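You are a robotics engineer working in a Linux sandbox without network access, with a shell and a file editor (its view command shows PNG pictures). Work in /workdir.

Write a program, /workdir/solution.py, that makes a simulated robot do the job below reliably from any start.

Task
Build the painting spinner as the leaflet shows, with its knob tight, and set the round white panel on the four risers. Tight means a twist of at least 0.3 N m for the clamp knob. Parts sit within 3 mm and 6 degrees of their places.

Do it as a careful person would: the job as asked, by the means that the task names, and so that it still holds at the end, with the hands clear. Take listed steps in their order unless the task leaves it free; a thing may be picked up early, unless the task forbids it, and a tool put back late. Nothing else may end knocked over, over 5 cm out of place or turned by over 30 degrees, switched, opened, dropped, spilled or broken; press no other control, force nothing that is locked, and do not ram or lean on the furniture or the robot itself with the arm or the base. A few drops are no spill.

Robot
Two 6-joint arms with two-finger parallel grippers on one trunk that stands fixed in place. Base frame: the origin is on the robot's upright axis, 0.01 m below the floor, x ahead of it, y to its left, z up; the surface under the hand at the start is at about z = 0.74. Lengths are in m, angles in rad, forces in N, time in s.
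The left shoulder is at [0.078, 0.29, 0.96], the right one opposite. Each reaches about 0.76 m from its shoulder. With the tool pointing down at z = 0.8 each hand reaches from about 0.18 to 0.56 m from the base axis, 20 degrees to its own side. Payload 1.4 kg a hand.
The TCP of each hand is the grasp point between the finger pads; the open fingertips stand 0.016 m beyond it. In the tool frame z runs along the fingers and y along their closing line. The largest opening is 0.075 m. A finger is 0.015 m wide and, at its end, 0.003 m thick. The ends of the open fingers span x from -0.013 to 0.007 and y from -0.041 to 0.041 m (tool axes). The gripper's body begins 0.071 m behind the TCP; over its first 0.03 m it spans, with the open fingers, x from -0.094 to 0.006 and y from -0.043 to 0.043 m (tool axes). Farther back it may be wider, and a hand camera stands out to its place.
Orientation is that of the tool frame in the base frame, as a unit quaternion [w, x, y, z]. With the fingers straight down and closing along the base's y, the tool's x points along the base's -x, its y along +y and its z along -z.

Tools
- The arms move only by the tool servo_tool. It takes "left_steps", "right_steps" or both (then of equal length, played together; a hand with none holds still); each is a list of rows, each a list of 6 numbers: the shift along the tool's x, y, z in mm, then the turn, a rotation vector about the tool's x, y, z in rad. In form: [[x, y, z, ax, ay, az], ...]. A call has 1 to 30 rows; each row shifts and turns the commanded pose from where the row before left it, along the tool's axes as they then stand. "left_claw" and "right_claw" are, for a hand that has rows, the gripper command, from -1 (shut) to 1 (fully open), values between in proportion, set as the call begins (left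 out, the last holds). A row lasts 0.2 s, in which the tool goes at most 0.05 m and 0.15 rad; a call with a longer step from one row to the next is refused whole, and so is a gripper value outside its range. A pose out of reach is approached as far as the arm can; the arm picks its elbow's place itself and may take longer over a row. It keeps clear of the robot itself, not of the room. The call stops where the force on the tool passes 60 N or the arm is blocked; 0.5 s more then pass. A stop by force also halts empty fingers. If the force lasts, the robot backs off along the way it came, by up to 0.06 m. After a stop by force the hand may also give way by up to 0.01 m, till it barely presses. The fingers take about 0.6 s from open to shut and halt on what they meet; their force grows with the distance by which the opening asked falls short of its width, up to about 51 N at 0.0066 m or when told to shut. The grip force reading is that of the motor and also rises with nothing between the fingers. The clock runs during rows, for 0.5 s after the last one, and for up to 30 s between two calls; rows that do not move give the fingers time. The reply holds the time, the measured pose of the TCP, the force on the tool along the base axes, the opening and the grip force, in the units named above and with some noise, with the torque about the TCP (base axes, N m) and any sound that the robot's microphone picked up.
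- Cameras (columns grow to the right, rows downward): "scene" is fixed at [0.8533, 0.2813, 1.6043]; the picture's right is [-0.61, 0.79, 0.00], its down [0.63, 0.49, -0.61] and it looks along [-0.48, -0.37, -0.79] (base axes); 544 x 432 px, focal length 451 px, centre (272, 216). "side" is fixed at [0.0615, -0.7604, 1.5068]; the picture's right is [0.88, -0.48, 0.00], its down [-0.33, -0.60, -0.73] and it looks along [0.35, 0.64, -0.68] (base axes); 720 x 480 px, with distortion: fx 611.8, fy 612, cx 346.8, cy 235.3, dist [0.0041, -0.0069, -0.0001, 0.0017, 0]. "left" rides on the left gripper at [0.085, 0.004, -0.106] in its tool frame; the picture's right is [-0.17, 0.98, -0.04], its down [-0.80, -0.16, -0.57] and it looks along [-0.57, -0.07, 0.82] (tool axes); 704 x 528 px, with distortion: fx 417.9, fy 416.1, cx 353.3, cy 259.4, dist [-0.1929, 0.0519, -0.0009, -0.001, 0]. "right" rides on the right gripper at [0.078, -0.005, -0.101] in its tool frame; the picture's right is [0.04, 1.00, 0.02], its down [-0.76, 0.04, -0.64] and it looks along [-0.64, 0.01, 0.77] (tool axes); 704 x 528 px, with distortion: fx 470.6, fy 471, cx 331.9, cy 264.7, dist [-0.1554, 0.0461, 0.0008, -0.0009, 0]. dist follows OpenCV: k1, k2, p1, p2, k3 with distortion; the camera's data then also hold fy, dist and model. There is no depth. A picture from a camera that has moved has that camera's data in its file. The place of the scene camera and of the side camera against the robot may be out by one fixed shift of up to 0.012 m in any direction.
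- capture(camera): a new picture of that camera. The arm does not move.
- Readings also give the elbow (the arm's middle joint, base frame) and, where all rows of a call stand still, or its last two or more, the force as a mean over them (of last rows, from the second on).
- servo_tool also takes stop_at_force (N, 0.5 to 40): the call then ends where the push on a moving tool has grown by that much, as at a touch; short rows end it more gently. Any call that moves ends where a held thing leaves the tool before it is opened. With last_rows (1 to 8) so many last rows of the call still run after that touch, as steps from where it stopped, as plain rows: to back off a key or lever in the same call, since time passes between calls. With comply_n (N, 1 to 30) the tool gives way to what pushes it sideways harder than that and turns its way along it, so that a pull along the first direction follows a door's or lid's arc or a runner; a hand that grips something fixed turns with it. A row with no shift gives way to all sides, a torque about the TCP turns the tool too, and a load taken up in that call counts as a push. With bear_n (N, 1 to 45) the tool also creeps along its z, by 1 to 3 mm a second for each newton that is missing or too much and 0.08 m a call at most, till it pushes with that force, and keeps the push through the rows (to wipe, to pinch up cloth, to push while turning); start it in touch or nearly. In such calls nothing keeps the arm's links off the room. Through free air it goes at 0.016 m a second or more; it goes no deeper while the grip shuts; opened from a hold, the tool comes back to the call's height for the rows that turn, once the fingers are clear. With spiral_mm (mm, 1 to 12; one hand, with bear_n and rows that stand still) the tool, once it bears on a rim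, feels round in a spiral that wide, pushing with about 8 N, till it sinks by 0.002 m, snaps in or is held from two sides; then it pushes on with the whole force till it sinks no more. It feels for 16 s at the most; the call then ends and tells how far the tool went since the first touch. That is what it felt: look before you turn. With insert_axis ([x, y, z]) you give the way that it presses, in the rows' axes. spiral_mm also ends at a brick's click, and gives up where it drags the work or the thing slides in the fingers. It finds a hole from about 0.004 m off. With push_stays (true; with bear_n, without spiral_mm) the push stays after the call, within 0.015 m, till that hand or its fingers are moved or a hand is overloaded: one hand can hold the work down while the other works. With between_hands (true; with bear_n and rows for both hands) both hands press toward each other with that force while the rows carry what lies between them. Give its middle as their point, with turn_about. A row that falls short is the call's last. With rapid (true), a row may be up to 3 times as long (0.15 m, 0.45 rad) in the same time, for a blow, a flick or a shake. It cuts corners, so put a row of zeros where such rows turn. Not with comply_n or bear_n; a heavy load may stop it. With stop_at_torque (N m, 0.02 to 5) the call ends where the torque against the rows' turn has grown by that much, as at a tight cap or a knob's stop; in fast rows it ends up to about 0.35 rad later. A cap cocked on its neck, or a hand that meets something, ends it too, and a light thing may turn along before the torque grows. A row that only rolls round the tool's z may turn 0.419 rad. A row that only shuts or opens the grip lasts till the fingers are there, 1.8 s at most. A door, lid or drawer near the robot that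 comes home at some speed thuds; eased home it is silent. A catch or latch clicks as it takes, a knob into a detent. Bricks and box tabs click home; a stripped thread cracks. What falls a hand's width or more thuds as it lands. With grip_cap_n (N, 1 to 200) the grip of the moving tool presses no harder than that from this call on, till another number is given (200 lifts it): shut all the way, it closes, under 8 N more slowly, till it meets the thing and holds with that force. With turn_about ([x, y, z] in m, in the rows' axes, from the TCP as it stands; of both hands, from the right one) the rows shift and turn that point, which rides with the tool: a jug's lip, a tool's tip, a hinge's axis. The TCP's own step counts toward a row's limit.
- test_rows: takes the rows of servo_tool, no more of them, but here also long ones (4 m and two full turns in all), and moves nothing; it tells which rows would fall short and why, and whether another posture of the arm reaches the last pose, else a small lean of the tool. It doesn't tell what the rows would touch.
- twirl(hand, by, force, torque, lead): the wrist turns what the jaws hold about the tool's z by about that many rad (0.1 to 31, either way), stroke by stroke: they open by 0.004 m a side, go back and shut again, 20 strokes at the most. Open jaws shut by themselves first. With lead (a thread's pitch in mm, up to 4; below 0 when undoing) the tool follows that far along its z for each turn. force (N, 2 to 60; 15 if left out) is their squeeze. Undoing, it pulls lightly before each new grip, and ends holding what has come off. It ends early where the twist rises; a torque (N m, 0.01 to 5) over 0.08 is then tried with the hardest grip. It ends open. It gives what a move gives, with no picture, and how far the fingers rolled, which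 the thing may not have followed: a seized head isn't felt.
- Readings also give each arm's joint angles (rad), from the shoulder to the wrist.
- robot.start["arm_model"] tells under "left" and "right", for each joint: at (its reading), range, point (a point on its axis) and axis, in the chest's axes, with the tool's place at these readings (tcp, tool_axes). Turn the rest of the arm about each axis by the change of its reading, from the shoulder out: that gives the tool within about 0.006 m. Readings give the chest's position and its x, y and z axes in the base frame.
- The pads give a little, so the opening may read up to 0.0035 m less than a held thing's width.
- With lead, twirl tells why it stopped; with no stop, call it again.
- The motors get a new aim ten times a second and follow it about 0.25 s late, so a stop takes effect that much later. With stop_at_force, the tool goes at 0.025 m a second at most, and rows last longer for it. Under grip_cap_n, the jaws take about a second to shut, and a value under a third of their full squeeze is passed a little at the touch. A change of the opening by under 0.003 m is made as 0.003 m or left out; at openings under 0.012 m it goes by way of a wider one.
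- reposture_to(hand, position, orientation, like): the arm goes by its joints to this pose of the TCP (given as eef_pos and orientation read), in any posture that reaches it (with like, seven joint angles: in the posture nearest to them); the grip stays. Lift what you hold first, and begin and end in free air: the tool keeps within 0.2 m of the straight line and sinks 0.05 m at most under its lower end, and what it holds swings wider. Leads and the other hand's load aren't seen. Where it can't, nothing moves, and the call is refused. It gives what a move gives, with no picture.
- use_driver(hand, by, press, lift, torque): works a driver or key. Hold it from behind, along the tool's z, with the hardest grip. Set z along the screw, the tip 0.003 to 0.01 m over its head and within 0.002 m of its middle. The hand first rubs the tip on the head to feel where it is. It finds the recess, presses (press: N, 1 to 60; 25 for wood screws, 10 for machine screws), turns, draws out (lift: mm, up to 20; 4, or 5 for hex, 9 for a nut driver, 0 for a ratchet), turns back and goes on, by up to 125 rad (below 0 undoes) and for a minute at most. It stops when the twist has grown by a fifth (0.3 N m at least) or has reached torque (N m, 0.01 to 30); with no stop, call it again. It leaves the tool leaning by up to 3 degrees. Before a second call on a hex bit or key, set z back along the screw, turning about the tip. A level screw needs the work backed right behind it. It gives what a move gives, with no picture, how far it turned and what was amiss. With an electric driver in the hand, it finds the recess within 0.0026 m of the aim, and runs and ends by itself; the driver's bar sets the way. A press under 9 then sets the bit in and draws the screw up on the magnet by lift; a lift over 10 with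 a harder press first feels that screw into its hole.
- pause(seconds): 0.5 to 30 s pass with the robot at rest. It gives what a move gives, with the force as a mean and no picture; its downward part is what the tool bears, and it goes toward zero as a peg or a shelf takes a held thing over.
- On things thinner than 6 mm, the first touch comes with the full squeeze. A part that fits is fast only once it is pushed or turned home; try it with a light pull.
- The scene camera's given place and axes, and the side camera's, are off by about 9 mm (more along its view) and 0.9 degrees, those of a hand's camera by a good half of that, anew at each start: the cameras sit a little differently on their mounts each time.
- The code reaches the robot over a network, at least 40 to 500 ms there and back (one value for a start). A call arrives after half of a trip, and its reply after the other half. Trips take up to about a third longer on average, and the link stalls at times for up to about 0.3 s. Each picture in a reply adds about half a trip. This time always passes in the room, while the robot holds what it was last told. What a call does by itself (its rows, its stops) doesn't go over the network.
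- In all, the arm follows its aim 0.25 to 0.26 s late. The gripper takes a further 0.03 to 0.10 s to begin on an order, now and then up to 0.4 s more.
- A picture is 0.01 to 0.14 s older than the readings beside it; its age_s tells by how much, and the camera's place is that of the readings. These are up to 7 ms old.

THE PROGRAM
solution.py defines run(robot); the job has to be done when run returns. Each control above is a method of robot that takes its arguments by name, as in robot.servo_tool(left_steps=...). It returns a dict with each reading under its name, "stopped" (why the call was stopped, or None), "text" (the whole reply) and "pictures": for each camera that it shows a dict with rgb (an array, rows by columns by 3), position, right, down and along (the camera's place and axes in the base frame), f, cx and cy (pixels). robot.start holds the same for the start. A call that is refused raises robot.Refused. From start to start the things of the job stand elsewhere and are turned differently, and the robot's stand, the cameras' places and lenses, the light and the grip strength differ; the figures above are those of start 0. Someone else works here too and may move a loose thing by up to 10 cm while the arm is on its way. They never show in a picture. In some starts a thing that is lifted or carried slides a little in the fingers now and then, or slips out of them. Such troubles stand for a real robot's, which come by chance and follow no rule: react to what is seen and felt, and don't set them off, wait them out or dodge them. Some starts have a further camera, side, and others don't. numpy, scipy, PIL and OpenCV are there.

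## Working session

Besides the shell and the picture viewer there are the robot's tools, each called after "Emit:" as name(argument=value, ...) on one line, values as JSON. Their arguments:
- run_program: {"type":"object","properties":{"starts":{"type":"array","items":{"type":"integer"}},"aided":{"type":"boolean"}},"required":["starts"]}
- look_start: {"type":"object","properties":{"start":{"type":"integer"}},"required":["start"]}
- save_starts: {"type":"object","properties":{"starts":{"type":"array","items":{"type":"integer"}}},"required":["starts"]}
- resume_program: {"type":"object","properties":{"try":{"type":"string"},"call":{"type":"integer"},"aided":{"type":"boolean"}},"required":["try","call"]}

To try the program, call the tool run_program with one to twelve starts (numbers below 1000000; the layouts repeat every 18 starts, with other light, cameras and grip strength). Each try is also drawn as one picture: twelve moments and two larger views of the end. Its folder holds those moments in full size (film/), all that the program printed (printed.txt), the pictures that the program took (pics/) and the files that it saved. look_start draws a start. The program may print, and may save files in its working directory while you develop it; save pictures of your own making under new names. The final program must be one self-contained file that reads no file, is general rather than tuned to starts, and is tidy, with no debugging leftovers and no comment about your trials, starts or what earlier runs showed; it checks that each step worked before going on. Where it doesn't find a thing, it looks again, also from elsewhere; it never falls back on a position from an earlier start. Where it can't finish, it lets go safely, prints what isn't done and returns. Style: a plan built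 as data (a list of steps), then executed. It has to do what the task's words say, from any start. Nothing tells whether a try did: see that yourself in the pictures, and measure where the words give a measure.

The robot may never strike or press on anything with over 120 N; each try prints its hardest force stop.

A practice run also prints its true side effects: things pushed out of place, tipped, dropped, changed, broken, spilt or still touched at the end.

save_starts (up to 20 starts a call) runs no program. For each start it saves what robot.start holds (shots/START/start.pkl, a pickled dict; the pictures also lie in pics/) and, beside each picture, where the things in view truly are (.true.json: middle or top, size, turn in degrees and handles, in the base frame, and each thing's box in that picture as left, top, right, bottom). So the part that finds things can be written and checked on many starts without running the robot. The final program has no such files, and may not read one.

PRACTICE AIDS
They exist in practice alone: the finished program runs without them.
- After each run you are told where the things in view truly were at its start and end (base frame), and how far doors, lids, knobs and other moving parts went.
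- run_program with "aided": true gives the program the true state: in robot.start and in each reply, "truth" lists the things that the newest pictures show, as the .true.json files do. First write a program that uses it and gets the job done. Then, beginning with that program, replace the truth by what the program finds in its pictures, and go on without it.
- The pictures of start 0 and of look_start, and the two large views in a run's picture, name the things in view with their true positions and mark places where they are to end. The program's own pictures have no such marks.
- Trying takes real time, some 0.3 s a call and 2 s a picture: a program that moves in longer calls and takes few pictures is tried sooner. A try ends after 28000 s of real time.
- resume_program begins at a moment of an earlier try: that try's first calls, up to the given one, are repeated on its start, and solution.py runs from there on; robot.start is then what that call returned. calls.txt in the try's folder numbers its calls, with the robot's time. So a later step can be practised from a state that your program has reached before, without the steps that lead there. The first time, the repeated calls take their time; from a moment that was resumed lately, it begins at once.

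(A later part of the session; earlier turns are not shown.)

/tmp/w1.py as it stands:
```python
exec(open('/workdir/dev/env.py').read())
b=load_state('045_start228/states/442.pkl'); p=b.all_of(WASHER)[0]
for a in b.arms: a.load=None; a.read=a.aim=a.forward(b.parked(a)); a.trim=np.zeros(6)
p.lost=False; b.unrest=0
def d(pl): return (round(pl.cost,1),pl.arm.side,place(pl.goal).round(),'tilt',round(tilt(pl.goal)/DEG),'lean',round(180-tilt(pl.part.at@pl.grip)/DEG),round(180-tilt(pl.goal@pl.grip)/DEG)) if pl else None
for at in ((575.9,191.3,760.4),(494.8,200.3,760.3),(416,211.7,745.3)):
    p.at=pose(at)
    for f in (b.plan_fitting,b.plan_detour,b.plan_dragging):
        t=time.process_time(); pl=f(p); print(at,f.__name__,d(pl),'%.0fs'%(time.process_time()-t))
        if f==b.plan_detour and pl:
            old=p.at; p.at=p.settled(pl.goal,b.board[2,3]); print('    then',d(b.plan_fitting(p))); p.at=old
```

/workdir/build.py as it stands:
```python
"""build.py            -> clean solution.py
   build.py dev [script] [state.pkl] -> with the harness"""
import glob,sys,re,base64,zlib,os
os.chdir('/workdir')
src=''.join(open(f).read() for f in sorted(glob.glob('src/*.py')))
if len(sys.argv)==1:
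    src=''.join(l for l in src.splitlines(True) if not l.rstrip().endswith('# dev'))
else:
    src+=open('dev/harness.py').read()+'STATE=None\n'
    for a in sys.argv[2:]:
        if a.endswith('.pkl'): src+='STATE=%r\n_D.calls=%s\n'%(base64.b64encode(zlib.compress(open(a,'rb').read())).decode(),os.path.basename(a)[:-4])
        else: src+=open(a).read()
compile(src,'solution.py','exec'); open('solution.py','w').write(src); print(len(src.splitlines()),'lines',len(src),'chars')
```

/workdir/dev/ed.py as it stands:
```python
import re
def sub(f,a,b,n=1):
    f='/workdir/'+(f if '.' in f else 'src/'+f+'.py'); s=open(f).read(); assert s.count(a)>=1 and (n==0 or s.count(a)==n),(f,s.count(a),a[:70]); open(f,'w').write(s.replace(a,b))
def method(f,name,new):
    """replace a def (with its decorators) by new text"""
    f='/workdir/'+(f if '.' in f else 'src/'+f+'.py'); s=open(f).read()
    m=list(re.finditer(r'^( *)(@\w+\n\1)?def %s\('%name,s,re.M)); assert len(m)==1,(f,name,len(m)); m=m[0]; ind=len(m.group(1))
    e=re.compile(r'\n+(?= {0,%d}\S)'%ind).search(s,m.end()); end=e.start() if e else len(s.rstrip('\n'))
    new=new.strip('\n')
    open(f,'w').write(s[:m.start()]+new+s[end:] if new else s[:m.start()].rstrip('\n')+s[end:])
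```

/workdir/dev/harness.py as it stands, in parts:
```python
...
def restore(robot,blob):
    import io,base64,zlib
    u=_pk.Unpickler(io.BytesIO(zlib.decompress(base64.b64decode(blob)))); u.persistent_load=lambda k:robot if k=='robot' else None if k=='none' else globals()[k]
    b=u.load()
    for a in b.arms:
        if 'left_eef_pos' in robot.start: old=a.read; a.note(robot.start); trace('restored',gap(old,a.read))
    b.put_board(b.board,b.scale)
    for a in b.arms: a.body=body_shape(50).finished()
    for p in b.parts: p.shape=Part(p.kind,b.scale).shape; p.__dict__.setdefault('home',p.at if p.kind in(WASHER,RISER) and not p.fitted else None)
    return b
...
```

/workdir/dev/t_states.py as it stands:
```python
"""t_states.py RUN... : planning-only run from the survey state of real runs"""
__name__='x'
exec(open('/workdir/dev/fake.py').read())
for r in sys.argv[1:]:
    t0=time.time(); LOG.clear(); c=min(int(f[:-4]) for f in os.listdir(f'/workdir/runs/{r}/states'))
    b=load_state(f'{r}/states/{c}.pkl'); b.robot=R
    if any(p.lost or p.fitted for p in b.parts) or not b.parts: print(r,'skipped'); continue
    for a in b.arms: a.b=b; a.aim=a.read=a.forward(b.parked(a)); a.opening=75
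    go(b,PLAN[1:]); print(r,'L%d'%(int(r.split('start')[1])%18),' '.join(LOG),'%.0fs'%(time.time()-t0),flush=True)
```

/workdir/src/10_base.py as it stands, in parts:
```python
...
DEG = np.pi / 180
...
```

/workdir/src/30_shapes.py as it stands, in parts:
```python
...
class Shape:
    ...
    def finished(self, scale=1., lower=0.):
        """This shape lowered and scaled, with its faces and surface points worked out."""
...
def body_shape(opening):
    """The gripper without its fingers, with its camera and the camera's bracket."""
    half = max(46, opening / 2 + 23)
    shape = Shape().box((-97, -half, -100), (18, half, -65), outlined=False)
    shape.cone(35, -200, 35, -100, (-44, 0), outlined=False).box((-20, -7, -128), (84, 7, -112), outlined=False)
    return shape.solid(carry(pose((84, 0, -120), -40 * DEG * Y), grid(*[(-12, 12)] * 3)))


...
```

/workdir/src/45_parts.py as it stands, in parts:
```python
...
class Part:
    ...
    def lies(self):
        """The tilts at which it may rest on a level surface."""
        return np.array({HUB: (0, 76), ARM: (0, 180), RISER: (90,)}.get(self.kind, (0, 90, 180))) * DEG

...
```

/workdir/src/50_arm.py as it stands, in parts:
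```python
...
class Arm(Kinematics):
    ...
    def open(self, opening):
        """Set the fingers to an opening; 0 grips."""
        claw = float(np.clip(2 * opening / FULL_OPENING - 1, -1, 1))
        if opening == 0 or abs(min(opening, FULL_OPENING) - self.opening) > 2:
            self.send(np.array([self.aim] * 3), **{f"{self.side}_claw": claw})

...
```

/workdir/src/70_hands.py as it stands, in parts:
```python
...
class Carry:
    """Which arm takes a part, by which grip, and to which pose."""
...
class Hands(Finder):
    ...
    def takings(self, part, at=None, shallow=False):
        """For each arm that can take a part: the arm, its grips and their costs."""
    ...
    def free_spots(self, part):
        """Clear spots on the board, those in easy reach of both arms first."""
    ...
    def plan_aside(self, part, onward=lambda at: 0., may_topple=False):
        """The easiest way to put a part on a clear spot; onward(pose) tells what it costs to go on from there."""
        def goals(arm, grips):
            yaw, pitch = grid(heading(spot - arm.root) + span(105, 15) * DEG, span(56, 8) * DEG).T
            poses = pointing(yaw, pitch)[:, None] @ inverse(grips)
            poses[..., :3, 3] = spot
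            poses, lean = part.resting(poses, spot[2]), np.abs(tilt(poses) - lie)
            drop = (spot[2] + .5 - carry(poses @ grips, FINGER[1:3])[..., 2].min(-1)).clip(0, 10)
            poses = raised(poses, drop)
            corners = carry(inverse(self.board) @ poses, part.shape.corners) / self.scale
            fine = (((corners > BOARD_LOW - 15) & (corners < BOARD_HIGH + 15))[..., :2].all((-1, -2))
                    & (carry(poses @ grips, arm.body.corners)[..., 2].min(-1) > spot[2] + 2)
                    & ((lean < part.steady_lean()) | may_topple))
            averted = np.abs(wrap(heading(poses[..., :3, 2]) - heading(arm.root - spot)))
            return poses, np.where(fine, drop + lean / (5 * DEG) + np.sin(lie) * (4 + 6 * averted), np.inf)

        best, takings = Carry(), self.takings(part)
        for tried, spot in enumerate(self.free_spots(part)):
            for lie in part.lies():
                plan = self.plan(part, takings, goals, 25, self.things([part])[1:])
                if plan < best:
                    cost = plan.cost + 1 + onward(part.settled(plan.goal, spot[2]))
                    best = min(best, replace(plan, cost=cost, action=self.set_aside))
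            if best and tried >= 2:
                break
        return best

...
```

```bash
cd /workdir && python - <<'EOF'
exec(open('/workdir/dev/ed.py').read())
sub('45_parts','''        return np.array({HUB: (0, 76), ARM: (0, 180), RISER: (90,)}.get(self.kind, (0, 90, 180))) * DEG''',
'''        tilts = {HUB: (0, 76), ARM: (0, 180), WASHER: (0, 180), RISER: (90,)}
        return np.array(tilts.get(self.kind, (0, 90, 180))) * DEG''')
sub('70_hands','''        best, takings = Carry(), self.takings(part)
        for tried, spot in enumerate(self.free_spots(part)):
            for lie in part.lies():''','''        best, takings = Carry(), self.takings(part)
        stays_flat = part.kind.reversible and abs(part.at[2, 2]) > .8  # on its rim, a ring may roll off
        for tried, spot in enumerate(self.free_spots(part)):
            for lie in (0, np.pi) if stays_flat else part.lies():''')
sub('dev/harness.py',"    for a in b.arms: a.body=body_shape(50).finished()\n","    for a in b.arms: a.body=body_shape(50).finished(); a.errors=np.r_[a.errors,0][:25]\n")
sub('/tmp/w1.py'.replace('/tmp','../tmp'),",b.plan_dragging)",")")
EOF
OMP_NUM_THREADS=1 python /tmp/w1.py; grep -n "plan_aside" src/*.py; python build.py dev runs/045_start228/states/442.pkl
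```

```text
(575.9, 191.3, 760.4) plan_fitting None 2s
(575.9, 191.3, 760.4) plan_detour (np.float64(18.2), 'left', array([454., -31., 761.]), 'tilt', 0, 'lean', 32, 32) 8s
    then (np.float64(9.1), 'right', array([ 576., -101.,  866.]), 'tilt', 0, 'lean', 32, 32)
(494.8, 200.3, 760.3) plan_fitting None 4s
(494.8, 200.3, 760.3) plan_detour (np.float64(18.0), 'left', array([454., -31., 762.]), 'tilt', 8, 'lean', 24, 32) 8s
    then (np.float64(9.1), 'right', array([ 576., -101.,  866.]), 'tilt', 0, 'lean', 32, 32)
(416, 211.7, 745.3) plan_fitting None 3s
(416, 211.7, 745.3) plan_detour (np.float64(32.8), 'left', array([546.,  45., 761.]), 'tilt', 0, 'lean', 24, 24) 6s
    then None
src/70_hands.py:131:    def plan_aside(self, part, onward=lambda at: 0., may_topple=False):
src/80_build.py:258:        return self.plan_aside(part, lambda at: min(
src/80_build.py:281:                    plans.append(self.plan_aside(other, onward))
src/80_build.py:669:        elif part and (plan := self.plan_aside(part) or self.plan_aside(part, may_topple=True)):
2746 lines 301766 chars
```

Emit:
resume_program(try="045_start228", call=442, aided=true)

```text
start 228: the program ran to its end; ended at 1780 s after 489 calls; force stops 0; side effects: none; picture: runs/047_start228/film.png
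truly, at the start (base frame, m): spacer collar middle [0.717, 0.229, 0.763], turned -59.0 degrees; ball bearing middle [0.638, 0.329, 0.746], turned -24.0 degrees; drip shield middle [0.412, 0.189, 0.755], turned 143.0 degrees; spinner hub middle [0.47, 0.259, 0.784], turned 178.0 degrees; wide washer middle [0.557, 0.176, 0.77], turned -98.0 degrees; spinner arm middle [0.586, 0.024, 0.762], turned -14.0 degrees; spinner arm middle [0.561, 0.116, 0.762], turned 174.0 degrees; panel riser middle [0.446, -0.215, 0.783], turned -33.0 degrees; panel riser middle [0.498, -0.219, 0.783], turned 110.0 degrees; panel riser middle [0.549, -0.224, 0.783], turned 168.0 degrees; panel riser middle [0.601, -0.228, 0.783], turned 67.0 degrees; round painting panel middle [0.555, -0.345, 0.812], turned -82.0 degrees; clamp knob middle [0.502, 0.199, 0.763], turned -45.0 degrees
truly, at the end (base frame, m): spacer collar middle [0.572, -0.089, 0.785], turned 162.0 degrees; ball bearing middle [0.572, -0.09, 0.798], turned -151.0 degrees; drip shield middle [0.572, -0.09, 0.808], turned 10.0 degrees; spinner hub middle [0.572, -0.089, 0.842], turned 114.0 degrees; wide washer middle [0.572, -0.089, 0.863], turned -148.0 degrees; spinner arm middle [0.572, -0.089, 0.855], turned 115.0 degrees; spinner arm middle [0.573, -0.089, 0.855], turned 24.0 degrees; panel riser middle [0.615, -0.179, 0.875], turned -56.0 degrees; panel riser middle [0.481, -0.13, 0.875], turned 37.0 degrees; panel riser middle [0.53, 0.0, 0.875], turned 1.0 degrees; panel riser middle [0.663, -0.049, 0.875], turned -9.0 degrees; round painting panel middle [0.573, -0.09, 0.892], turned -52.0 degrees; clamp knob middle [0.572, -0.089, 0.872], turned 106.0 degrees; spinner work board middle [0.561, -0.088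, 0.773], turned -95.0 degrees; spinner foot middle [0.572, -0.09, 0.796], turned -95.0 degrees
Could not yet put the washer on the stud: the fingers missed the washer
```

```bash
cd /workdir && W=150 dev/tr 047_start228 0 640 "spot\|tie\|foot \|CHECK\|rotor\|sink" | head -40; (OMP_NUM_THREADS=1 timeout 550 python dev/fake.py 3 21 > /tmp/o0 2>&1 & OMP_NUM_THREADS=1 timeout 550 python dev/t_states.py 037_start183 045_start219 > /tmp/o1 2>&1; wait); tail -n 12 /tmp/o0 | cut -c1-300; tail -n 12 /tmp/o1 | cut -c1-300
```

```text
442 restored [.1 .1 .1 0. 0 0.]
442 restored [.1 -.1 -.1 0 0. -0.]
458 fit#1 confirm washer sc .13 n302 [557.1 170.9 773.4] tilt .0 [-5.57 5.45 0.] [.17]
458 fit#2 found washer sc .53 n295 [575.9 191.3 760.4] tilt .0 [True] ['wa(569 202 756 y-101 t0)']
458 fetch washer plan_detour 18.52
458 fetch washer plan_turning 18.52
458 fetch washer plan_clearing 18.52
458 fetch washer plan_dragging 18.52
458 take washer left 18.52 lean 32.00 32.00
462 fit#3 confirm washer sc .51 n104 [575.8 190.2 760.4] tilt .0 [-.11 -1.09 -0.] [.51]
466 gripped 13.50 28.14 [-.65 -.39 -.63 0 0. 0.]
466 TROUBLE put the washer on the stud the fingers missed the washer ['fit_part', 'fetch', 'set_aside', 'take', 'close_on']
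483 fit#4 confirm washer sc .15 n302 [558.6 171.5 773.4] tilt .0 [-4.12 6.04 .01] [.13]
483 fit#5 found washer sc .54 n302 [595.4 237. 760.2] tilt .0 [True] ['wa(588 248 756 y-35 t0)']
483 fetch washer plan_detour 18.61
483 fetch washer plan_turning 18.61
483 fetch washer plan_clearing 18.61
483 fetch washer plan_dragging 18.61
483 take washer left 18.61 lean 40.00 40.00
486 fit#6 confirm washer sc .42 n97 [595.6 237.2 760.2] tilt .0 [.23 .14 0.] [.42]
495 gripped 26.40 28.14 [-.07 .89 -1.18 .01 .01 -0.]
497 fit#7 held washer sc .62 n74 [591. 237.3 772.] tilt 5.2 [.01 -.51 4.42 -.01 7.41 -.01]
502 fit#8 held washer sc .70 n31 [450.4 -28.7 774.7] tilt 4.8 [-.17 .12 .38 .04 -11.03 .03]
508 fit#9 confirm washer sc .34 n34 [452.2 -31.8 760.3] tilt .0 [-3.1 -1.55 -0.] [.34]
508 fetch washer plan_detour 9.15
508 take washer right 9.15 lean 32.00 32.00
517 fit#10 confirm washer sc .54 n79 [452.8 -31.6 760.3] tilt .0 [.58 .2 -0.] [.54]
521 gripped 26.40 28.14 [-.1 1.76 .09 .01 0. -0.]
523 fit#11 held washer sc .00 n0 [451.8 -33. 781.2] tilt .2 [0. 0. 0. 0 0 0.]
529 fit#12 held washer sc .68 n71 [577.9 -101.8 895.8] tilt 6.3 [-1.1 .15 4.38 -.02 -6.89 -.02]
529 lined [2.18 -.3 30.24] wa(575 -89 894 y60 t1) fo(572 -89 796 y-95 t0) hu(572 -89 842 y-29 t0)
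533 hover [.24 .02 13.26] 9.38 wa(573 -90 877 y60 t7) fo(572 -89 796 y-95 t0)
542 fit#13 seated washer sc .55 n193 [575.8 -102.9 866.] tilt .5 [.08 -1.3 -.26 .44 .18 0.] ['wa(572 -90 863 y60 t0)']
542 fetch clamp knob plan_detour 7.91
542 brace 9 0 .00 -60.00 70.00
542 take clamp knob right .00 lean 32.00 32.00
546 fit#14 confirm clamp knob sc .76 n99 [468.3 46.9 766.9] tilt .0 [6.89 -5.31 0.] [.76]
550 gripped 28.50 30.02 [-.49 -1.44 .22 0 0. -0.]
552 fit#15 held clamp knob sc .62 n55 [467.4 48.2 787.2] tilt 1.3 [.2 -.02 -1.59 -.07 -1.57 .04]
558 fit#16 held clamp knob sc .60 n97 [577.4 -101.1 907.8] tilt .3 [-1.19 .24 1.81 .09 .33 -.05]
3 coll:l5.2/16/16 bear:r0.0/0/0 shie:l2.1/10/32 hub:l0.6/16/16 arm:l1.4/8/8 arm:l0.8/16/16 wash:l2.1/24/24 br16 knob:l0.0/24/24 br16 rise:r0.0/0/0 spin-20 rise:r0.0/0/0 spin-20 rise:r0.2/8/8 rise:r1.5/32/32 pan3.3 46s
21 coll:l5.9/16/16 bear:r0.0/0/0 shie:l2.1/17/40 hub:l0.6/16/16 arm:l1.4/8/8 arm:l0.8/16/16 wash:l2.5/24/24 br16 knob:l0.0/24/24 br16 rise:r0.0/0/0 rise:r2.3/16/16 spin20 rise:r1.4/16/16 rise:r0.8/24/24 spin15 pan3.3 51s
037_start183 L3 coll:l4.5/16/16 bear:r0.1/0/0 shie:l1.9/10/32 hub:l0.6/16/16 arm:l1.4/8/8 arm:l0.8/16/16 wash:l2.1/24/24 br17 knob:l0.0/24/24 br17 rise:r0.0/0/0 rise:r1.2/16/16 spin-20 rise:r1.9/8/8 rise:r1.9/32/32 pan3.0 47s
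045_start219 L3 coll:l5.2/16/16 bear:r0.0/0/0 shie:l2.1/10/32 hub:l0.6/16/16 arm:l1.3/8/8 arm:l0.8/16/16 wash:l2.1/24/24 br16 knob:l0.0/24/24 br16 rise:r0.0/0/0 rise:r1.9/16/16 spin20 rise:r1.4/16/16 rise:r0.8/24/24 spin15 pan3.0 54s
```

```bash
cd /workdir && mkdir -p hist/048 && cp src/*.py hist/048/ && python build.py dev; df -h /workdir | tail -1
```

```text
2744 lines 141948 chars
/dev/vda        252G   16G   66G  20% /
```

Emit:
run_program(starts=[238,256,243,246,240,247,249,251,244,245,241,237], aided=true)

```text
start 238: the program ran to its end; ended at 1250 s after 732 calls; force stops 0; side effects: none; picture: runs/048_start238/film.png
truly, at the start (base frame, m): spacer collar middle [0.616, 0.225, 0.744], turned -126.0 degrees; ball bearing middle [0.546, 0.163, 0.742], turned 19.0 degrees; drip shield middle [0.508, 0.282, 0.741], turned 157.0 degrees; spinner hub middle [0.584, 0.303, 0.766], turned 95.0 degrees; wide washer middle [0.49, 0.188, 0.751], turned 93.0 degrees; spinner arm middle [0.524, 0.045, 0.743], turned 175.0 degrees; spinner arm middle [0.507, 0.112, 0.743], turned -172.0 degrees; panel riser middle [0.406, -0.224, 0.765], turned 45.0 degrees; panel riser middle [0.46, -0.224, 0.765], turned 54.0 degrees; panel riser middle [0.513, -0.225, 0.765], turned -102.0 degrees; panel riser middle [0.567, -0.226, 0.765], turned 2.0 degrees; round painting panel middle [0.543, -0.363, 0.795], turned -65.0 degrees; clamp knob middle [0.705, 0.191, 0.728], turned -146.0 degrees; spinner foot middle [0.525, -0.084, 0.779], turned -91.0 degrees; spinner work board middle [0.515, -0.084, 0.755], turned -91.0 degrees
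truly, at the end (base frame, m): spacer collar middle [0.525, -0.083, 0.767], turned 102.0 degrees; ball bearing middle [0.525, -0.084, 0.781], turned -41.0 degrees; drip shield middle [0.526, -0.084, 0.791], turned 97.0 degrees; spinner hub middle [0.525, -0.084, 0.826], turned -56.0 degrees; wide washer middle [0.525, -0.084, 0.848], turned -107.0 degrees; spinner arm middle [0.525, -0.084, 0.84], turned 124.0 degrees; spinner arm middle [0.525, -0.084, 0.84], turned 35.0 degrees; panel riser middle [0.583, -0.169, 0.861], turned -29.0 degrees; panel riser middle [0.44, -0.142, 0.861], turned -99.0 degrees; panel riser middle [0.468, 0.002, 0.861], turned -65.0 degrees; panel riser middle [0.61, -0.025, 0.861], turned 170.0 degrees; round painting panel middle [0.525, -0.083, 0.878], turned -35.0 degrees; clamp knob middle [0.525, -0.084, 0.858], turned 116.0 degrees; spinner work board middle [0.516, -0.084, 0.755], turned -91.0 degrees; spinner foot middle [0.526, -0.084, 0.779], turned -91.0 degrees
The spinner is built.

start 256: the program ran to its end; ended at 1745 s after 850 calls; force stops 0; side effects: none; picture: runs/048_start256/film.png
truly, at the start (base frame, m): spacer collar middle [0.616, 0.225, 0.744], turned -126.0 degrees; ball bearing middle [0.546, 0.163, 0.742], turned 19.0 degrees; drip shield middle [0.508, 0.282, 0.741], turned 157.0 degrees; spinner hub middle [0.584, 0.303, 0.766], turned 95.0 degrees; wide washer middle [0.49, 0.188, 0.751], turned 93.0 degrees; spinner arm middle [0.524, 0.045, 0.743], turned 175.0 degrees; spinner arm middle [0.507, 0.112, 0.743], turned -172.0 degrees; panel riser middle [0.406, -0.224, 0.765], turned 45.0 degrees; panel riser middle [0.46, -0.224, 0.765], turned 54.0 degrees;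 panel riser middle [0.513, -0.225, 0.765], turned -102.0 degrees; panel riser middle [0.567, -0.226, 0.765], turned 2.0 degrees; round painting panel middle [0.543, -0.363, 0.795], turned -65.0 degrees; clamp knob middle [0.705, 0.191, 0.728], turned -146.0 degrees; spinner foot middle [0.525, -0.084, 0.779], turned -91.0 degrees; spinner work board middle [0.515, -0.084, 0.755], turned -91.0 degrees
truly, at the end (base frame, m): spacer collar middle [0.526, -0.083, 0.767], turned 78.0 degrees; ball bearing middle [0.526, -0.084, 0.78], turned -14.0 degrees; drip shield middle [0.525, -0.084, 0.791], turned 49.0 degrees; spinner hub middle [0.526, -0.084, 0.826], turned -56.0 degrees; wide washer middle [0.526, -0.084, 0.848], turned -140.0 degrees; spinner arm middle [0.526, -0.083, 0.84], turned 124.0 degrees; spinner arm middle [0.526, -0.084, 0.84], turned -145.0 degrees; panel riser middle [0.584, -0.17, 0.861], turned 31.0 degrees; panel riser middle [0.442, -0.143, 0.861], turned -25.0 degrees; panel riser middle [0.469, 0.003, 0.861], turned -50.0 degrees; panel riser middle [0.611, -0.024, 0.861], turned 165.0 degrees; round painting panel middle [0.527, -0.083, 0.878], turned -31.0 degrees; clamp knob middle [0.526, -0.084, 0.858], turned -144.0 degrees; spinner work board middle [0.515, -0.084, 0.755], turned -91.0 degrees; spinner foot middle [0.526, -0.084, 0.779], turned -91.0 degrees
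Could not yet put the spacer collar on the spindle: the left arm stopped short: stopped in row 9 (left hand): the held thing left the tool; the commanded pose is now the measured one
Could not yet lay the other arm across it, notch down: the spinner arm is not where it was
Could not yet lay the panel on the risers: the panel seems to have moved
The spinner is built.

start 243: the program ran to its end; ended at 1302 s after 722 calls; force stops 0; side effects: none; picture: runs/048_start243/film.png
truly, at the start (base frame, m): spacer collar middle [0.667, 0.188, 0.747], turned -87.0 degrees; ball bearing middle [0.39, 0.114, 0.755], turned -4.0 degrees; drip shield middle [0.408, 0.252, 0.754], turned -153.0 degrees; spinner hub middle [0.593, 0.164, 0.78], turned -24.0 degrees; wide washer middle [0.448, 0.111, 0.765], turned 83.0 degrees; spinner arm middle [0.439, -0.067, 0.756], turned -154.0 degrees; spinner arm middle [0.496, 0.047, 0.756], turned -163.0 degrees; panel riser middle [0.394, -0.315, 0.778], turned -94.0 degrees; panel riser middle [0.449, -0.312, 0.778], turned -121.0 degrees; panel riser middle [0.503, -0.308, 0.778], turned -73.0 degrees; panel riser middle [0.558, -0.305, 0.778], turned -133.0 degrees; round painting panel middle [0.536, -0.454, 0.81], turned -43.0 degrees; clamp knob middle [0.331, 0.082, 0.758], turned -149.0 degrees; spinner foot middle [0.505, -0.165, 0.793], turned -87.0 degrees; spinner work board middle [0.495, -0.165, 0.769], turned -87.0 degrees
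truly, at the end (base frame, m): spacer collar middle [0.505, -0.165, 0.781], turned -84.0 degrees; ball bearing middle [0.505, -0.165, 0.795], turned -96.0 degrees; drip shield middle [0.505, -0.165, 0.805], turned -175.0 degrees; spinner hub middle [0.505, -0.165, 0.841], turned 32.0 degrees; wide washer middle [0.505, -0.165, 0.863], turned 24.0 degrees; spinner arm middle [0.505, -0.165, 0.855], turned -148.0 degrees; spinner arm middle [0.505, -0.165, 0.855], turned 123.0 degrees; panel riser middle [0.593, -0.109, 0.876], turned -157.0 degrees; panel riser middle [0.563, -0.253, 0.876], turned -123.0 degrees; panel riser middle [0.447, -0.077, 0.876], turned -66.0 degrees; panel riser middle [0.416, -0.221, 0.876], turned -52.0 degrees; round painting panel middle [0.504, -0.165, 0.893], turned -11.0 degrees; clamp knob middle [0.505, -0.165, 0.873], turned -32.0 degrees; spinner work board middle [0.495, -0.165, 0.769], turned -87.0 degrees; spinner foot middle [0.505, -0.165, 0.793], turned -87.0 degrees
Could not yet put the drip shield on the bearing: the drip shield is not where it was
The spinner is built.

start 246: the program ran to its end; ended at 1560 s after 889 calls; force stops 0; side effects: none; picture: runs/048_start246/film.png
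truly, at the start (base frame, m): spacer collar middle [0.717, 0.229, 0.763], turned -59.0 degrees; ball bearing middle [0.638, 0.329, 0.746], turned -24.0 degrees; drip shield middle [0.414, 0.188, 0.755], turned 143.0 degrees; spinner hub middle [0.469, 0.259, 0.784], turned 178.0 degrees; wide washer middle [0.556, 0.176, 0.77], turned -98.0 degrees; spinner arm middle [0.586, 0.024, 0.762], turned -14.0 degrees; spinner arm middle [0.561, 0.116, 0.762], turned 174.0 degrees; panel riser middle [0.446, -0.215, 0.783], turned -33.0 degrees; panel riser middle [0.498, -0.219, 0.783], turned 110.0 degrees; panel riser middle [0.549, -0.224, 0.783], turned 168.0 degrees; panel riser middle [0.601, -0.228, 0.783], turned 67.0 degrees; round painting panel middle [0.556, -0.345, 0.812], turned -82.0 degrees; clamp knob middle [0.502, 0.2, 0.763], turned -45.0 degrees
truly, at the end (base frame, m): spacer collar middle [0.572, -0.089, 0.785], turned -96.0 degrees; ball bearing middle [0.571, -0.089, 0.798], turned -26.0 degrees; drip shield middle [0.571, -0.09, 0.808], turned 48.0 degrees; spinner hub middle [0.571, -0.089, 0.842], turned -155.0 degrees; wide washer middle [0.572, -0.089, 0.863], turned 165.0 degrees; spinner arm middle [0.571, -0.089, 0.855], turned -65.0 degrees; spinner arm middle [0.571, -0.089, 0.855], turned 27.0 degrees; panel riser middle [0.614, -0.179, 0.875], turned -71.0 degrees; panel riser middle [0.66, -0.045, 0.876], turned 49.0 degrees; panel riser middle [0.528, 0.0, 0.875], turned -2.0 degrees; panel riser middle [0.483, -0.134, 0.875], turned 86.0 degrees; round painting panel middle [0.571, -0.089, 0.892], turned -51.0 degrees; clamp knob middle [0.571, -0.089, 0.873], turned -37.0 degrees; spinner work board middle [0.561, -0.088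, 0.773], turned -95.0 degrees; spinner foot middle [0.571, -0.09, 0.796], turned -95.0 degrees
Could not yet screw the clamp knob tight: the clamp knob is not where it was
The spinner is built.

start 240: the program ran to its end; ended at 1528 s after 743 calls; force stops 0; side effects: none; picture: runs/048_start240/film.png
truly, at the start (base frame, m): spacer collar middle [0.569, 0.182, 0.749], turned 20.0 degrees; ball bearing middle [0.635, 0.103, 0.743], turned -57.0 degrees; drip shield middle [0.436, 0.243, 0.746], turned -17.0 degrees; spinner hub middle [0.577, 0.236, 0.77], turned 156.0 degrees; wide washer middle [0.443, 0.109, 0.756], turned -116.0 degrees; spinner arm middle [0.45, -0.04, 0.748], turned -179.0 degrees; spinner arm middle [0.479, 0.026, 0.748], turned -7.0 degrees; panel riser middle [0.335, -0.277, 0.769], turned 143.0 degrees; panel riser middle [0.386, -0.282, 0.769], turned -147.0 degrees; panel riser middle [0.437, -0.286, 0.769], turned -39.0 degrees; panel riser middle [0.488, -0.29, 0.769], turned -157.0 degrees; round painting panel middle [0.417, -0.446, 0.798], turned -71.0 degrees; clamp knob middle [0.305, -0.157, 0.749], turned -161.0 degrees; spinner foot middle [0.457, -0.152, 0.782], turned -95.0 degrees; spinner work board middle [0.448, -0.152, 0.76], turned -95.0 degrees
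truly, at the end (base frame, m): spacer collar middle [0.457, -0.153, 0.771], turned -88.0 degrees; ball bearing middle [0.457, -0.153, 0.784], turned -28.0 degrees; drip shield middle [0.458, -0.153, 0.794], turned -134.0 degrees; spinner hub middle [0.458, -0.153, 0.828], turned 119.0 degrees; wide washer middle [0.458, -0.153, 0.849], turned -177.0 degrees; spinner arm middle [0.458, -0.153, 0.841], turned -150.0 degrees; spinner arm middle [0.457, -0.153, 0.841], turned -60.0 degrees; panel riser middle [0.543, -0.104, 0.861], turned 133.0 degrees; panel riser middle [0.507, -0.237, 0.861], turned 18.0 degrees; panel riser middle [0.408, -0.067, 0.861], turned 98.0 degrees; panel riser middle [0.372, -0.203, 0.861], turned 170.0 degrees; round painting panel middle [0.455, -0.152, 0.877], turned -49.0 degrees; clamp knob middle [0.458, -0.153, 0.858], turned -151.0 degrees; spinner work board middle [0.448, -0.152, 0.76], turned -95.0 degrees; spinner foot middle [0.458, -0.153, 0.782], turned -95.0 degrees
Could not yet lay the panel on the risers: the panel seems to have moved
The spinner is built.

start 247: the program ran to its end; ended at 1219 s after 651 calls; force stops 0; side effects: none; picture: runs/048_start247/film.png
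truly, at the start (base frame, m): spacer collar middle [0.428, 0.268, 0.753], turned -120.0 degrees; ball bearing middle [0.364, 0.192, 0.752], turned -24.0 degrees; drip shield middle [0.524, 0.241, 0.751], turned -128.0 degrees; spinner hub middle [0.483, 0.322, 0.775], turned 159.0 degrees; wide washer middle [0.477, 0.198, 0.761], turned -99.0 degrees; spinner arm middle [0.465, 0.082, 0.752], turned 174.0 degrees; spinner arm middle [0.505, 0.125, 0.752], turned 178.0 degrees; panel riser middle [0.389, -0.206, 0.774], turned -18.0 degrees; panel riser middle [0.442, -0.207, 0.774], turned 148.0 degrees; panel riser middle [0.494, -0.209, 0.774], turned -177.0 degrees; panel riser middle [0.547, -0.211, 0.774], turned -64.0 degrees; round painting panel middle [0.517, -0.347, 0.804], turned -6.0 degrees; clamp knob middle [0.314, 0.169, 0.739], turned -149.0 degrees; spinner foot middle [0.508, -0.071, 0.788], turned -92.0 degrees; spinner work board middle [0.499, -0.07, 0.764], turned -92.0 degrees
truly, at the end (base frame, m): spacer collar middle [0.508, -0.07, 0.776], turned -121.0 degrees; ball bearing middle [0.509, -0.071, 0.79], turned -108.0 degrees; drip shield middle [0.508, -0.07, 0.8], turned 157.0 degrees; spinner hub middle [0.508, -0.071, 0.835], turned -161.0 degrees; wide washer middle [0.508, -0.071, 0.856], turned -78.0 degrees; spinner arm middle [0.508, -0.071, 0.848], turned -160.0 degrees; spinner arm middle [0.508, -0.071, 0.848], turned -71.0 degrees; panel riser middle [0.475, 0.025, 0.869], turned -61.0 degrees; panel riser middle [0.603, -0.036, 0.869], turned 144.0 degrees; panel riser middle [0.413, -0.105, 0.868], turned -77.0 degrees; panel riser middle [0.54, -0.166, 0.868], turned 107.0 degrees; round painting panel middle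 [0.507, -0.07, 0.885], turned 18.0 degrees; clamp knob middle [0.508, -0.071, 0.866], turned 151.0 degrees; spinner work board middle [0.499, -0.07, 0.764], turned -92.0 degrees; spinner foot middle [0.508, -0.07, 0.788], turned -92.0 degrees
The spinner is built.

start 249: the program ran to its end; ended at 1583 s after 700 calls; force stops 0; side effects: none; picture: runs/048_start249/film.png
truly, at the start (base frame, m): spacer collar middle [0.415, 0.151, 0.748], turned -91.0 degrees; ball bearing middle [0.312, 0.32, 0.746], turned 77.0 degrees; drip shield middle [0.605, 0.19, 0.745], turned -93.0 degrees; spinner hub middle [0.576, 0.274, 0.77], turned -92.0 degrees; wide washer middle [0.437, 0.184, 0.755], turned -105.0 degrees; spinner arm middle [0.476, 0.056, 0.747], turned -172.0 degrees; spinner arm middle [0.453, 0.111, 0.747], turned -168.0 degrees; panel riser middle [0.358, -0.216, 0.768], turned 18.0 degrees; panel riser middle [0.41, -0.217, 0.768], turned -13.0 degrees; panel riser middle [0.462, -0.217, 0.768], turned -133.0 degrees; panel riser middle [0.514, -0.218, 0.768], turned -88.0 degrees; round painting panel middle [0.493, -0.359, 0.798], turned -52.0 degrees; clamp knob middle [0.318, 0.198, 0.748], turned -90.0 degrees; spinner foot middle [0.473, -0.081, 0.782], turned -91.0 degrees
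truly, at the end (base frame, m): spacer collar middle [0.473, -0.082, 0.77], turned -164.0 degrees; ball bearing middle [0.474, -0.082, 0.783], turned 78.0 degrees; drip shield middle [0.473, -0.082, 0.794], turned -175.0 degrees; spinner hub middle [0.473, -0.082, 0.828], turned -138.0 degrees; wide washer middle [0.473, -0.082, 0.849], turned -170.0 degrees; spinner arm middle [0.474, -0.082, 0.841], turned -138.0 degrees; spinner arm middle [0.473, -0.082, 0.841], turned 133.0 degrees; panel riser middle [0.549, -0.015, 0.861], turned -26.0 degrees; panel riser middle [0.541, -0.155, 0.861], turned -53.0 degrees; panel riser middle [0.405, -0.008, 0.861], turned -15.0 degrees; panel riser middle [0.399, -0.148, 0.861], turned 27.0 degrees; round painting panel middle [0.474, -0.081, 0.878], turned -14.0 degrees; clamp knob middle [0.473, -0.082, 0.858], turned -41.0 degrees; spinner work board middle [0.464, -0.081, 0.759], turned -91.0 degrees; spinner foot middle [0.473, -0.082, 0.782], turned -91.0 degrees
Could not yet lay the other arm across it, notch down: the spinner arm is not where it was
Could not yet set riser 1 in its arm's middle hole: the left arm stopped short: out of reach
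The spinner is built.

start 251: the program ran to its end; ended at 1200 s after 688 calls; force stops 0; side effects: none; picture: runs/048_start251/film.png
truly, at the start (base frame, m): spacer collar middle [0.576, 0.122, 0.756], turned 119.0 degrees; ball bearing middle [0.36, 0.182, 0.754], turned 142.0 degrees; drip shield middle [0.461, 0.226, 0.753], turned -146.0 degrees; spinner hub middle [0.573, 0.047, 0.779], turned -93.0 degrees; wide washer middle [0.418, 0.082, 0.763], turned -90.0 degrees; spinner arm middle [0.441, -0.075, 0.755], turned 162.0 degrees; spinner arm middle [0.44, 0.004, 0.755], turned 174.0 degrees; panel riser middle [0.292, -0.331, 0.777], turned -30.0 degrees; panel riser middle [0.347, -0.337, 0.777], turned 80.0 degrees; panel riser middle [0.401, -0.343, 0.777], turned 46.0 degrees; panel riser middle [0.456, -0.349, 0.777], turned -156.0 degrees; round painting panel middle [0.39, -0.501, 0.809], turned 152.0 degrees; clamp knob middle [0.486, 0.088, 0.756], turned -176.0 degrees; spinner foot middle [0.427, -0.2, 0.792], turned -96.0 degrees; spinner work board middle [0.417, -0.199, 0.767], turned -96.0 degrees; spinner leaflet middle [0.718, -0.232, 0.867], turned -91.0 degrees
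truly, at the end (base frame, m): spacer collar middle [0.427, -0.2, 0.78], turned 120.0 degrees; ball bearing middle [0.427, -0.2, 0.794], turned 44.0 degrees; drip shield middle [0.427, -0.2, 0.805], turned -141.0 degrees; spinner hub middle [0.427, -0.201, 0.841], turned -147.0 degrees; wide washer middle [0.428, -0.2, 0.863], turned 11.0 degrees; spinner arm middle [0.427, -0.2, 0.855], turned 124.0 degrees; spinner arm middle [0.427, -0.2, 0.854], turned -146.0 degrees; panel riser middle [0.516, -0.142, 0.876], turned -36.0 degrees; panel riser middle [0.486, -0.288, 0.876], turned -137.0 degrees; panel riser middle [0.367, -0.113, 0.876], turned 21.0 degrees; panel riser middle [0.339, -0.26, 0.876], turned -106.0 degrees; round painting panel middle [0.428, -0.198, 0.893], turned -163.0 degrees; clamp knob middle [0.427, -0.201, 0.873], turned 129.0 degrees; spinner foot middle [0.427, -0.2, 0.792], turned -96.0 degrees; spinner work board middle [0.417, -0.199, 0.767], turned -96.0 degrees
The spinner is built.

start 244: the program ran to its end; ended at 1324 s after 693 calls; force stops 0; side effects: none; picture: runs/048_start244/film.png
truly, at the start (base frame, m): spacer collar middle [0.511, 0.194, 0.755], turned -106.0 degrees; ball bearing middle [0.29, 0.184, 0.753], turned 63.0 degrees; drip shield middle [0.377, 0.373, 0.747], turned -143.0 degrees; spinner hub middle [0.348, 0.256, 0.777], turned 48.0 degrees; wide washer middle [0.424, 0.217, 0.762], turned -110.0 degrees; spinner arm middle [0.445, 0.088, 0.754], turned 178.0 degrees; spinner arm middle [0.464, 0.149, 0.754], turned 174.0 degrees; panel riser middle [0.356, -0.2, 0.776], turned -140.0 degrees; panel riser middle [0.409, -0.199, 0.776], turned 90.0 degrees; panel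 riser middle [0.463, -0.198, 0.776], turned -153.0 degrees; panel riser middle [0.517, -0.196, 0.776], turned -92.0 degrees; round painting panel middle [0.494, -0.345, 0.806], turned 31.0 degrees; clamp knob middle [0.584, 0.33, 0.755], turned -176.0 degrees; spinner foot middle [0.469, -0.056, 0.79], turned -89.0 degrees; spinner work board middle [0.46, -0.056, 0.766], turned -89.0 degrees
truly, at the end (base frame, m): spacer collar middle [0.47, -0.058, 0.778], turned -155.0 degrees; ball bearing middle [0.471, -0.058, 0.792], turned -29.0 degrees; drip shield middle [0.471, -0.058, 0.802], turned 70.0 degrees; spinner hub middle [0.471, -0.058, 0.838], turned -42.0 degrees; wide washer middle [0.471, -0.058, 0.859], turned 150.0 degrees; spinner arm middle [0.471, -0.058, 0.851], turned 139.0 degrees; spinner arm middle [0.471, -0.058, 0.851], turned 49.0 degrees; panel riser middle [0.538, 0.02, 0.872], turned -156.0 degrees; panel riser middle [0.549, -0.125, 0.872], turned -73.0 degrees; panel riser middle [0.393, 0.009, 0.872], turned 130.0 degrees; panel riser middle [0.404, -0.136, 0.872], turned -155.0 degrees; round painting panel middle [0.473, -0.058, 0.889], turned 76.0 degrees; clamp knob middle [0.471, -0.058, 0.869], turned -22.0 degrees; spinner work board middle [0.46, -0.056, 0.766], turned -89.0 degrees; spinner foot middle [0.471, -0.058, 0.79], turned -89.0 degrees
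The spinner is built.

start 245: the program ran to its end; ended at 1441 s after 740 calls; force stops 0; side effects: none; picture: runs/048_start245/film.png
truly, at the start (base frame, m): spacer collar middle [0.355, -0.119, 0.746], turned 135.0 degrees; ball bearing middle [0.427, 0.232, 0.744], turned -151.0 degrees; drip shield middle [0.542, 0.341, 0.738], turned 85.0 degrees; spinner hub middle [0.378, -0.034, 0.768], turned 121.0 degrees; wide washer middle [0.456, 0.185, 0.753], turned 89.0 degrees; spinner arm middle [0.469, 0.044, 0.745], turned -169.0 degrees; spinner arm middle [0.46, 0.129, 0.745], turned 19.0 degrees; panel riser middle [0.377, -0.217, 0.767], turned 128.0 degrees; panel riser middle [0.429, -0.217, 0.767], turned -118.0 degrees; panel riser middle [0.481, -0.217, 0.767], turned -132.0 degrees; panel riser middle [0.534, -0.218, 0.767], turned -53.0 degrees; round painting panel middle [0.516, -0.347, 0.797], turned -170.0 degrees; clamp knob middle [0.362, 0.236, 0.747], turned 145.0 degrees; spinner foot middle [0.492, -0.08, 0.78], turned -90.0 degrees; spinner work board middle [0.482, -0.08, 0.757], turned -90.0 degrees
truly, at the end (base frame, m): spacer collar middle [0.492, -0.08, 0.769], turned 86.0 degrees; ball bearing middle [0.492, -0.08, 0.782], turned -149.0 degrees; drip shield middle [0.493, -0.079, 0.793], turned -57.0 degrees; spinner hub middle [0.493, -0.08, 0.827], turned 132.0 degrees; wide washer middle [0.492, -0.08, 0.848], turned 89.0 degrees; spinner arm middle [0.493, -0.08, 0.84], turned -138.0 degrees; spinner arm middle [0.493, -0.08, 0.84], turned -47.0 degrees; panel riser middle [0.567, -0.012, 0.86], turned 81.0 degrees; panel riser middle [0.562, -0.153, 0.861], turned 167.0 degrees;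 panel riser middle [0.424, -0.006, 0.861], turned 34.0 degrees; panel riser middle [0.418, -0.147, 0.861], turned 48.0 degrees; round painting panel middle [0.492, -0.079, 0.877], turned -136.0 degrees; clamp knob middle [0.493, -0.079, 0.858], turned 105.0 degrees; spinner work board middle [0.483, -0.08, 0.757], turned -90.0 degrees; spinner foot middle [0.492, -0.08, 0.78], turned -90.0 degrees
The spinner is built.

start 241: the program ran to its end; ended at 1222 s after 672 calls; force stops 0; side effects: none; picture: runs/048_start241/film.png
truly, at the start (base frame, m): spacer collar middle [0.24, 0.131, 0.745], turned 162.0 degrees; ball bearing middle [0.447, 0.112, 0.759], turned -98.0 degrees; drip shield middle [0.284, 0.242, 0.758], turned -5.0 degrees; spinner hub middle [0.567, 0.138, 0.783], turned -11.0 degrees; wide washer middle [0.395, 0.13, 0.768], turned -79.0 degrees; spinner arm middle [0.272, -0.103, 0.76], turned 95.0 degrees; spinner arm middle [0.423, 0.049, 0.76], turned 0.0 degrees; panel riser middle [0.322, -0.284, 0.782], turned 35.0 degrees; panel riser middle [0.375, -0.283, 0.782], turned 14.0 degrees; panel riser middle [0.429, -0.283, 0.782], turned -93.0 degrees; panel riser middle [0.482, -0.282, 0.782], turned -23.0 degrees; round painting panel middle [0.451, -0.453, 0.812], turned -137.0 degrees; clamp knob middle [0.516, 0.228, 0.761], turned 35.0 degrees; spinner foot middle [0.437, -0.142, 0.796], turned -89.0 degrees; spinner work board middle [0.427, -0.142, 0.772], turned -89.0 degrees; spinner leaflet middle [0.711, -0.151, 0.875], turned -89.0 degrees
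truly, at the end (base frame, m): spacer collar middle [0.437, -0.143, 0.784], turned 146.0 degrees; ball bearing middle [0.437, -0.143, 0.798], turned -180.0 degrees; drip shield middle [0.437, -0.142, 0.808], turned -103.0 degrees; spinner hub middle [0.437, -0.143, 0.843], turned -46.0 degrees; wide washer middle [0.437, -0.143, 0.865], turned -135.0 degrees; spinner arm middle [0.437, -0.143, 0.857], turned 44.0 degrees; spinner arm middle [0.437, -0.143, 0.857], turned -44.0 degrees; panel riser middle [0.51, -0.071, 0.877], turned -39.0 degrees; panel riser middle [0.51, -0.215, 0.878], turned -61.0 degrees; panel riser middle [0.363, -0.071, 0.877], turned -175.0 degrees; panel riser middle [0.364, -0.215, 0.878], turned 121.0 degrees; round painting panel middle [0.436, -0.142, 0.894], turned -87.0 degrees; clamp knob middle [0.437, -0.143, 0.874], turned 112.0 degrees; spinner work board middle [0.427, -0.142, 0.772], turned -89.0 degrees; spinner foot middle [0.437, -0.142, 0.796], turned -89.0 degrees
The spinner is built.

start 237: the program ran to its end; ended at 1263 s after 681 calls; force stops 0; side effects: none; picture: runs/048_start237/film.png
truly, at the start (base frame, m): spacer collar middle [0.203, 0.268, 0.739], turned -157.0 degrees; ball bearing middle [0.232, 0.018, 0.752], turned -166.0 degrees; drip shield middle [0.557, 0.297, 0.746], turned 143.0 degrees; spinner hub middle [0.501, 0.225, 0.776], turned -131.0 degrees; wide washer middle [0.352, 0.23, 0.761], turned -89.0 degrees; spinner arm middle [0.382, 0.117, 0.753], turned -178.0 degrees; spinner arm middle [0.381, 0.158, 0.753], turned -180.0 degrees; panel riser middle [0.278, -0.177, 0.775], turned -54.0 degrees; panel riser middle [0.331, -0.177, 0.775], turned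 -81.0 degrees; panel riser middle [0.383, -0.176, 0.775], turned -95.0 degrees; panel riser middle [0.436, -0.176, 0.775], turned 41.0 degrees; round painting panel middle [0.402, -0.345, 0.805], turned 72.0 degrees; clamp knob middle [0.411, 0.232, 0.755], turned 47.0 degrees; spinner foot middle [0.392, -0.038, 0.789], turned -90.0 degrees; spinner work board middle [0.382, -0.038, 0.765], turned -90.0 degrees; spinner leaflet middle [0.683, -0.027, 0.869], turned -86.0 degrees
truly, at the end (base frame, m): spacer collar middle [0.402, -0.039, 0.777], turned 54.0 degrees; ball bearing middle [0.402, -0.04, 0.791], turned -4.0 degrees; drip shield middle [0.401, -0.04, 0.801], turned 145.0 degrees; spinner hub middle [0.401, -0.04, 0.835], turned 139.0 degrees; wide washer middle [0.402, -0.04, 0.857], turned 158.0 degrees; spinner arm middle [0.401, -0.04, 0.849], turned 140.0 degrees; spinner arm middle [0.401, -0.04, 0.849], turned 50.0 degrees; panel riser middle [0.466, 0.038, 0.869], turned -54.0 degrees; panel riser middle [0.478, -0.105, 0.869], turned 115.0 degrees; panel riser middle [0.336, -0.118, 0.87], turned 36.0 degrees; panel riser middle [0.324, 0.026, 0.869], turned -24.0 degrees; round painting panel middle [0.399, -0.04, 0.886], turned 97.0 degrees; clamp knob middle [0.401, -0.04, 0.866], turned -56.0 degrees; spinner work board middle [0.383, -0.038, 0.765], turned -90.0 degrees; spinner foot middle [0.401, -0.039, 0.789], turned -90.0 degrees
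Could not yet lay the panel on the risers: the panel seems to have moved
The spinner is built.
```

```bash
cd /workdir && ls && wc -l src/*.py && ls runs | tail -15 && grep -n "def " src/80_build.py
```

```text
build.py
dev
hist
pics
runs
shots
solution.py
src
start0
tt.py
   138 src/10_base.py
   114 src/20_kin.py
   241 src/30_shapes.py
   266 src/40_vision.py
   129 src/45_parts.py
   180 src/50_arm.py
   306 src/60_bench.py
   192 src/65_finder.py
   380 src/70_hands.py
   676 src/80_build.py
    46 src/90_run.py
  2668 total
046_start220
047_start228
048_start237
048_start238
048_start240
048_start241
048_start243
048_start244
048_start245
048_start246
048_start247
048_start249
048_start251
048_start256
S
33:    def all_of(self, kind, fitted=None):
36:    def stack(self):
40:    def rotor(self):
43:    def on_axis(self, height):
48:    def note_turn(self, angle, parts=()):
54:    def joined(self, parts, height):
61:    def sight_foot(self, views, reach):
76:    def sight_turn(self, parts, views, degrees, play):
86:    def sight_spinner(self, views, reach=12):
107:    def find_spinner(self):
127:    def refresh(self, part, views):
133:    def plan_spin(self, angle):
147:    def spin(self, angle):
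161:    def with_best_turn(self, planner, angles):
178:    def places(self, part):
196:    def plan_fitting(self, part, at=None):
202:    def search(self, part):
220:    def next_part(self, kind):
234:    def fetch(self, kind):
256:    def plan_detour(self, part):
261:    def plan_turning(self, part):
268:    def plan_clearing(self, part):
270:        def onward(at):
284:    def plan_dragging(self, part):
286:        def onward(at):
292:    def look_at_load(self, arm):
295:    def line_up(self, arm, goal):
309:    def hover(self, arm, goal, rim):
315:    def insert(self, arm, goal):
348:    def mesh(self, arm, goal):
361:    def check_seated(self, part, seat):
371:    def fit_near_seat(self, part, views):
381:    def sits(part, found, least_score):
385:    def inspect(self, *parts):
394:    def fit_part(self, kind):
406:    def check_risers(self):
414:    def stroke_starts(self, arm, grips):
422:    def plan_brace(self, plan, skips=(0, 30, 60, 90)):
435:        def steps(i):
458:    def stroke(self, arm, tool, length):
473:    def set_knob_on_stud(self, plan):
485:    def screw_on_knob(self):
530:    def ideal_grip(part, grip):
538:    def edge_grips(self, arm, panel, at, pivot):
546:        def tightness(i):
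555:    def edge_grip(panel):
559:    def swung(arm, tools, by):
565:    def take_panel(self, arm, panel):
592:    def return_panel(self, arm):
602:    def lay_panel(self):
647:    def recover(self):
664:    def put_down(self, arm):
672:    def finish(self):
```

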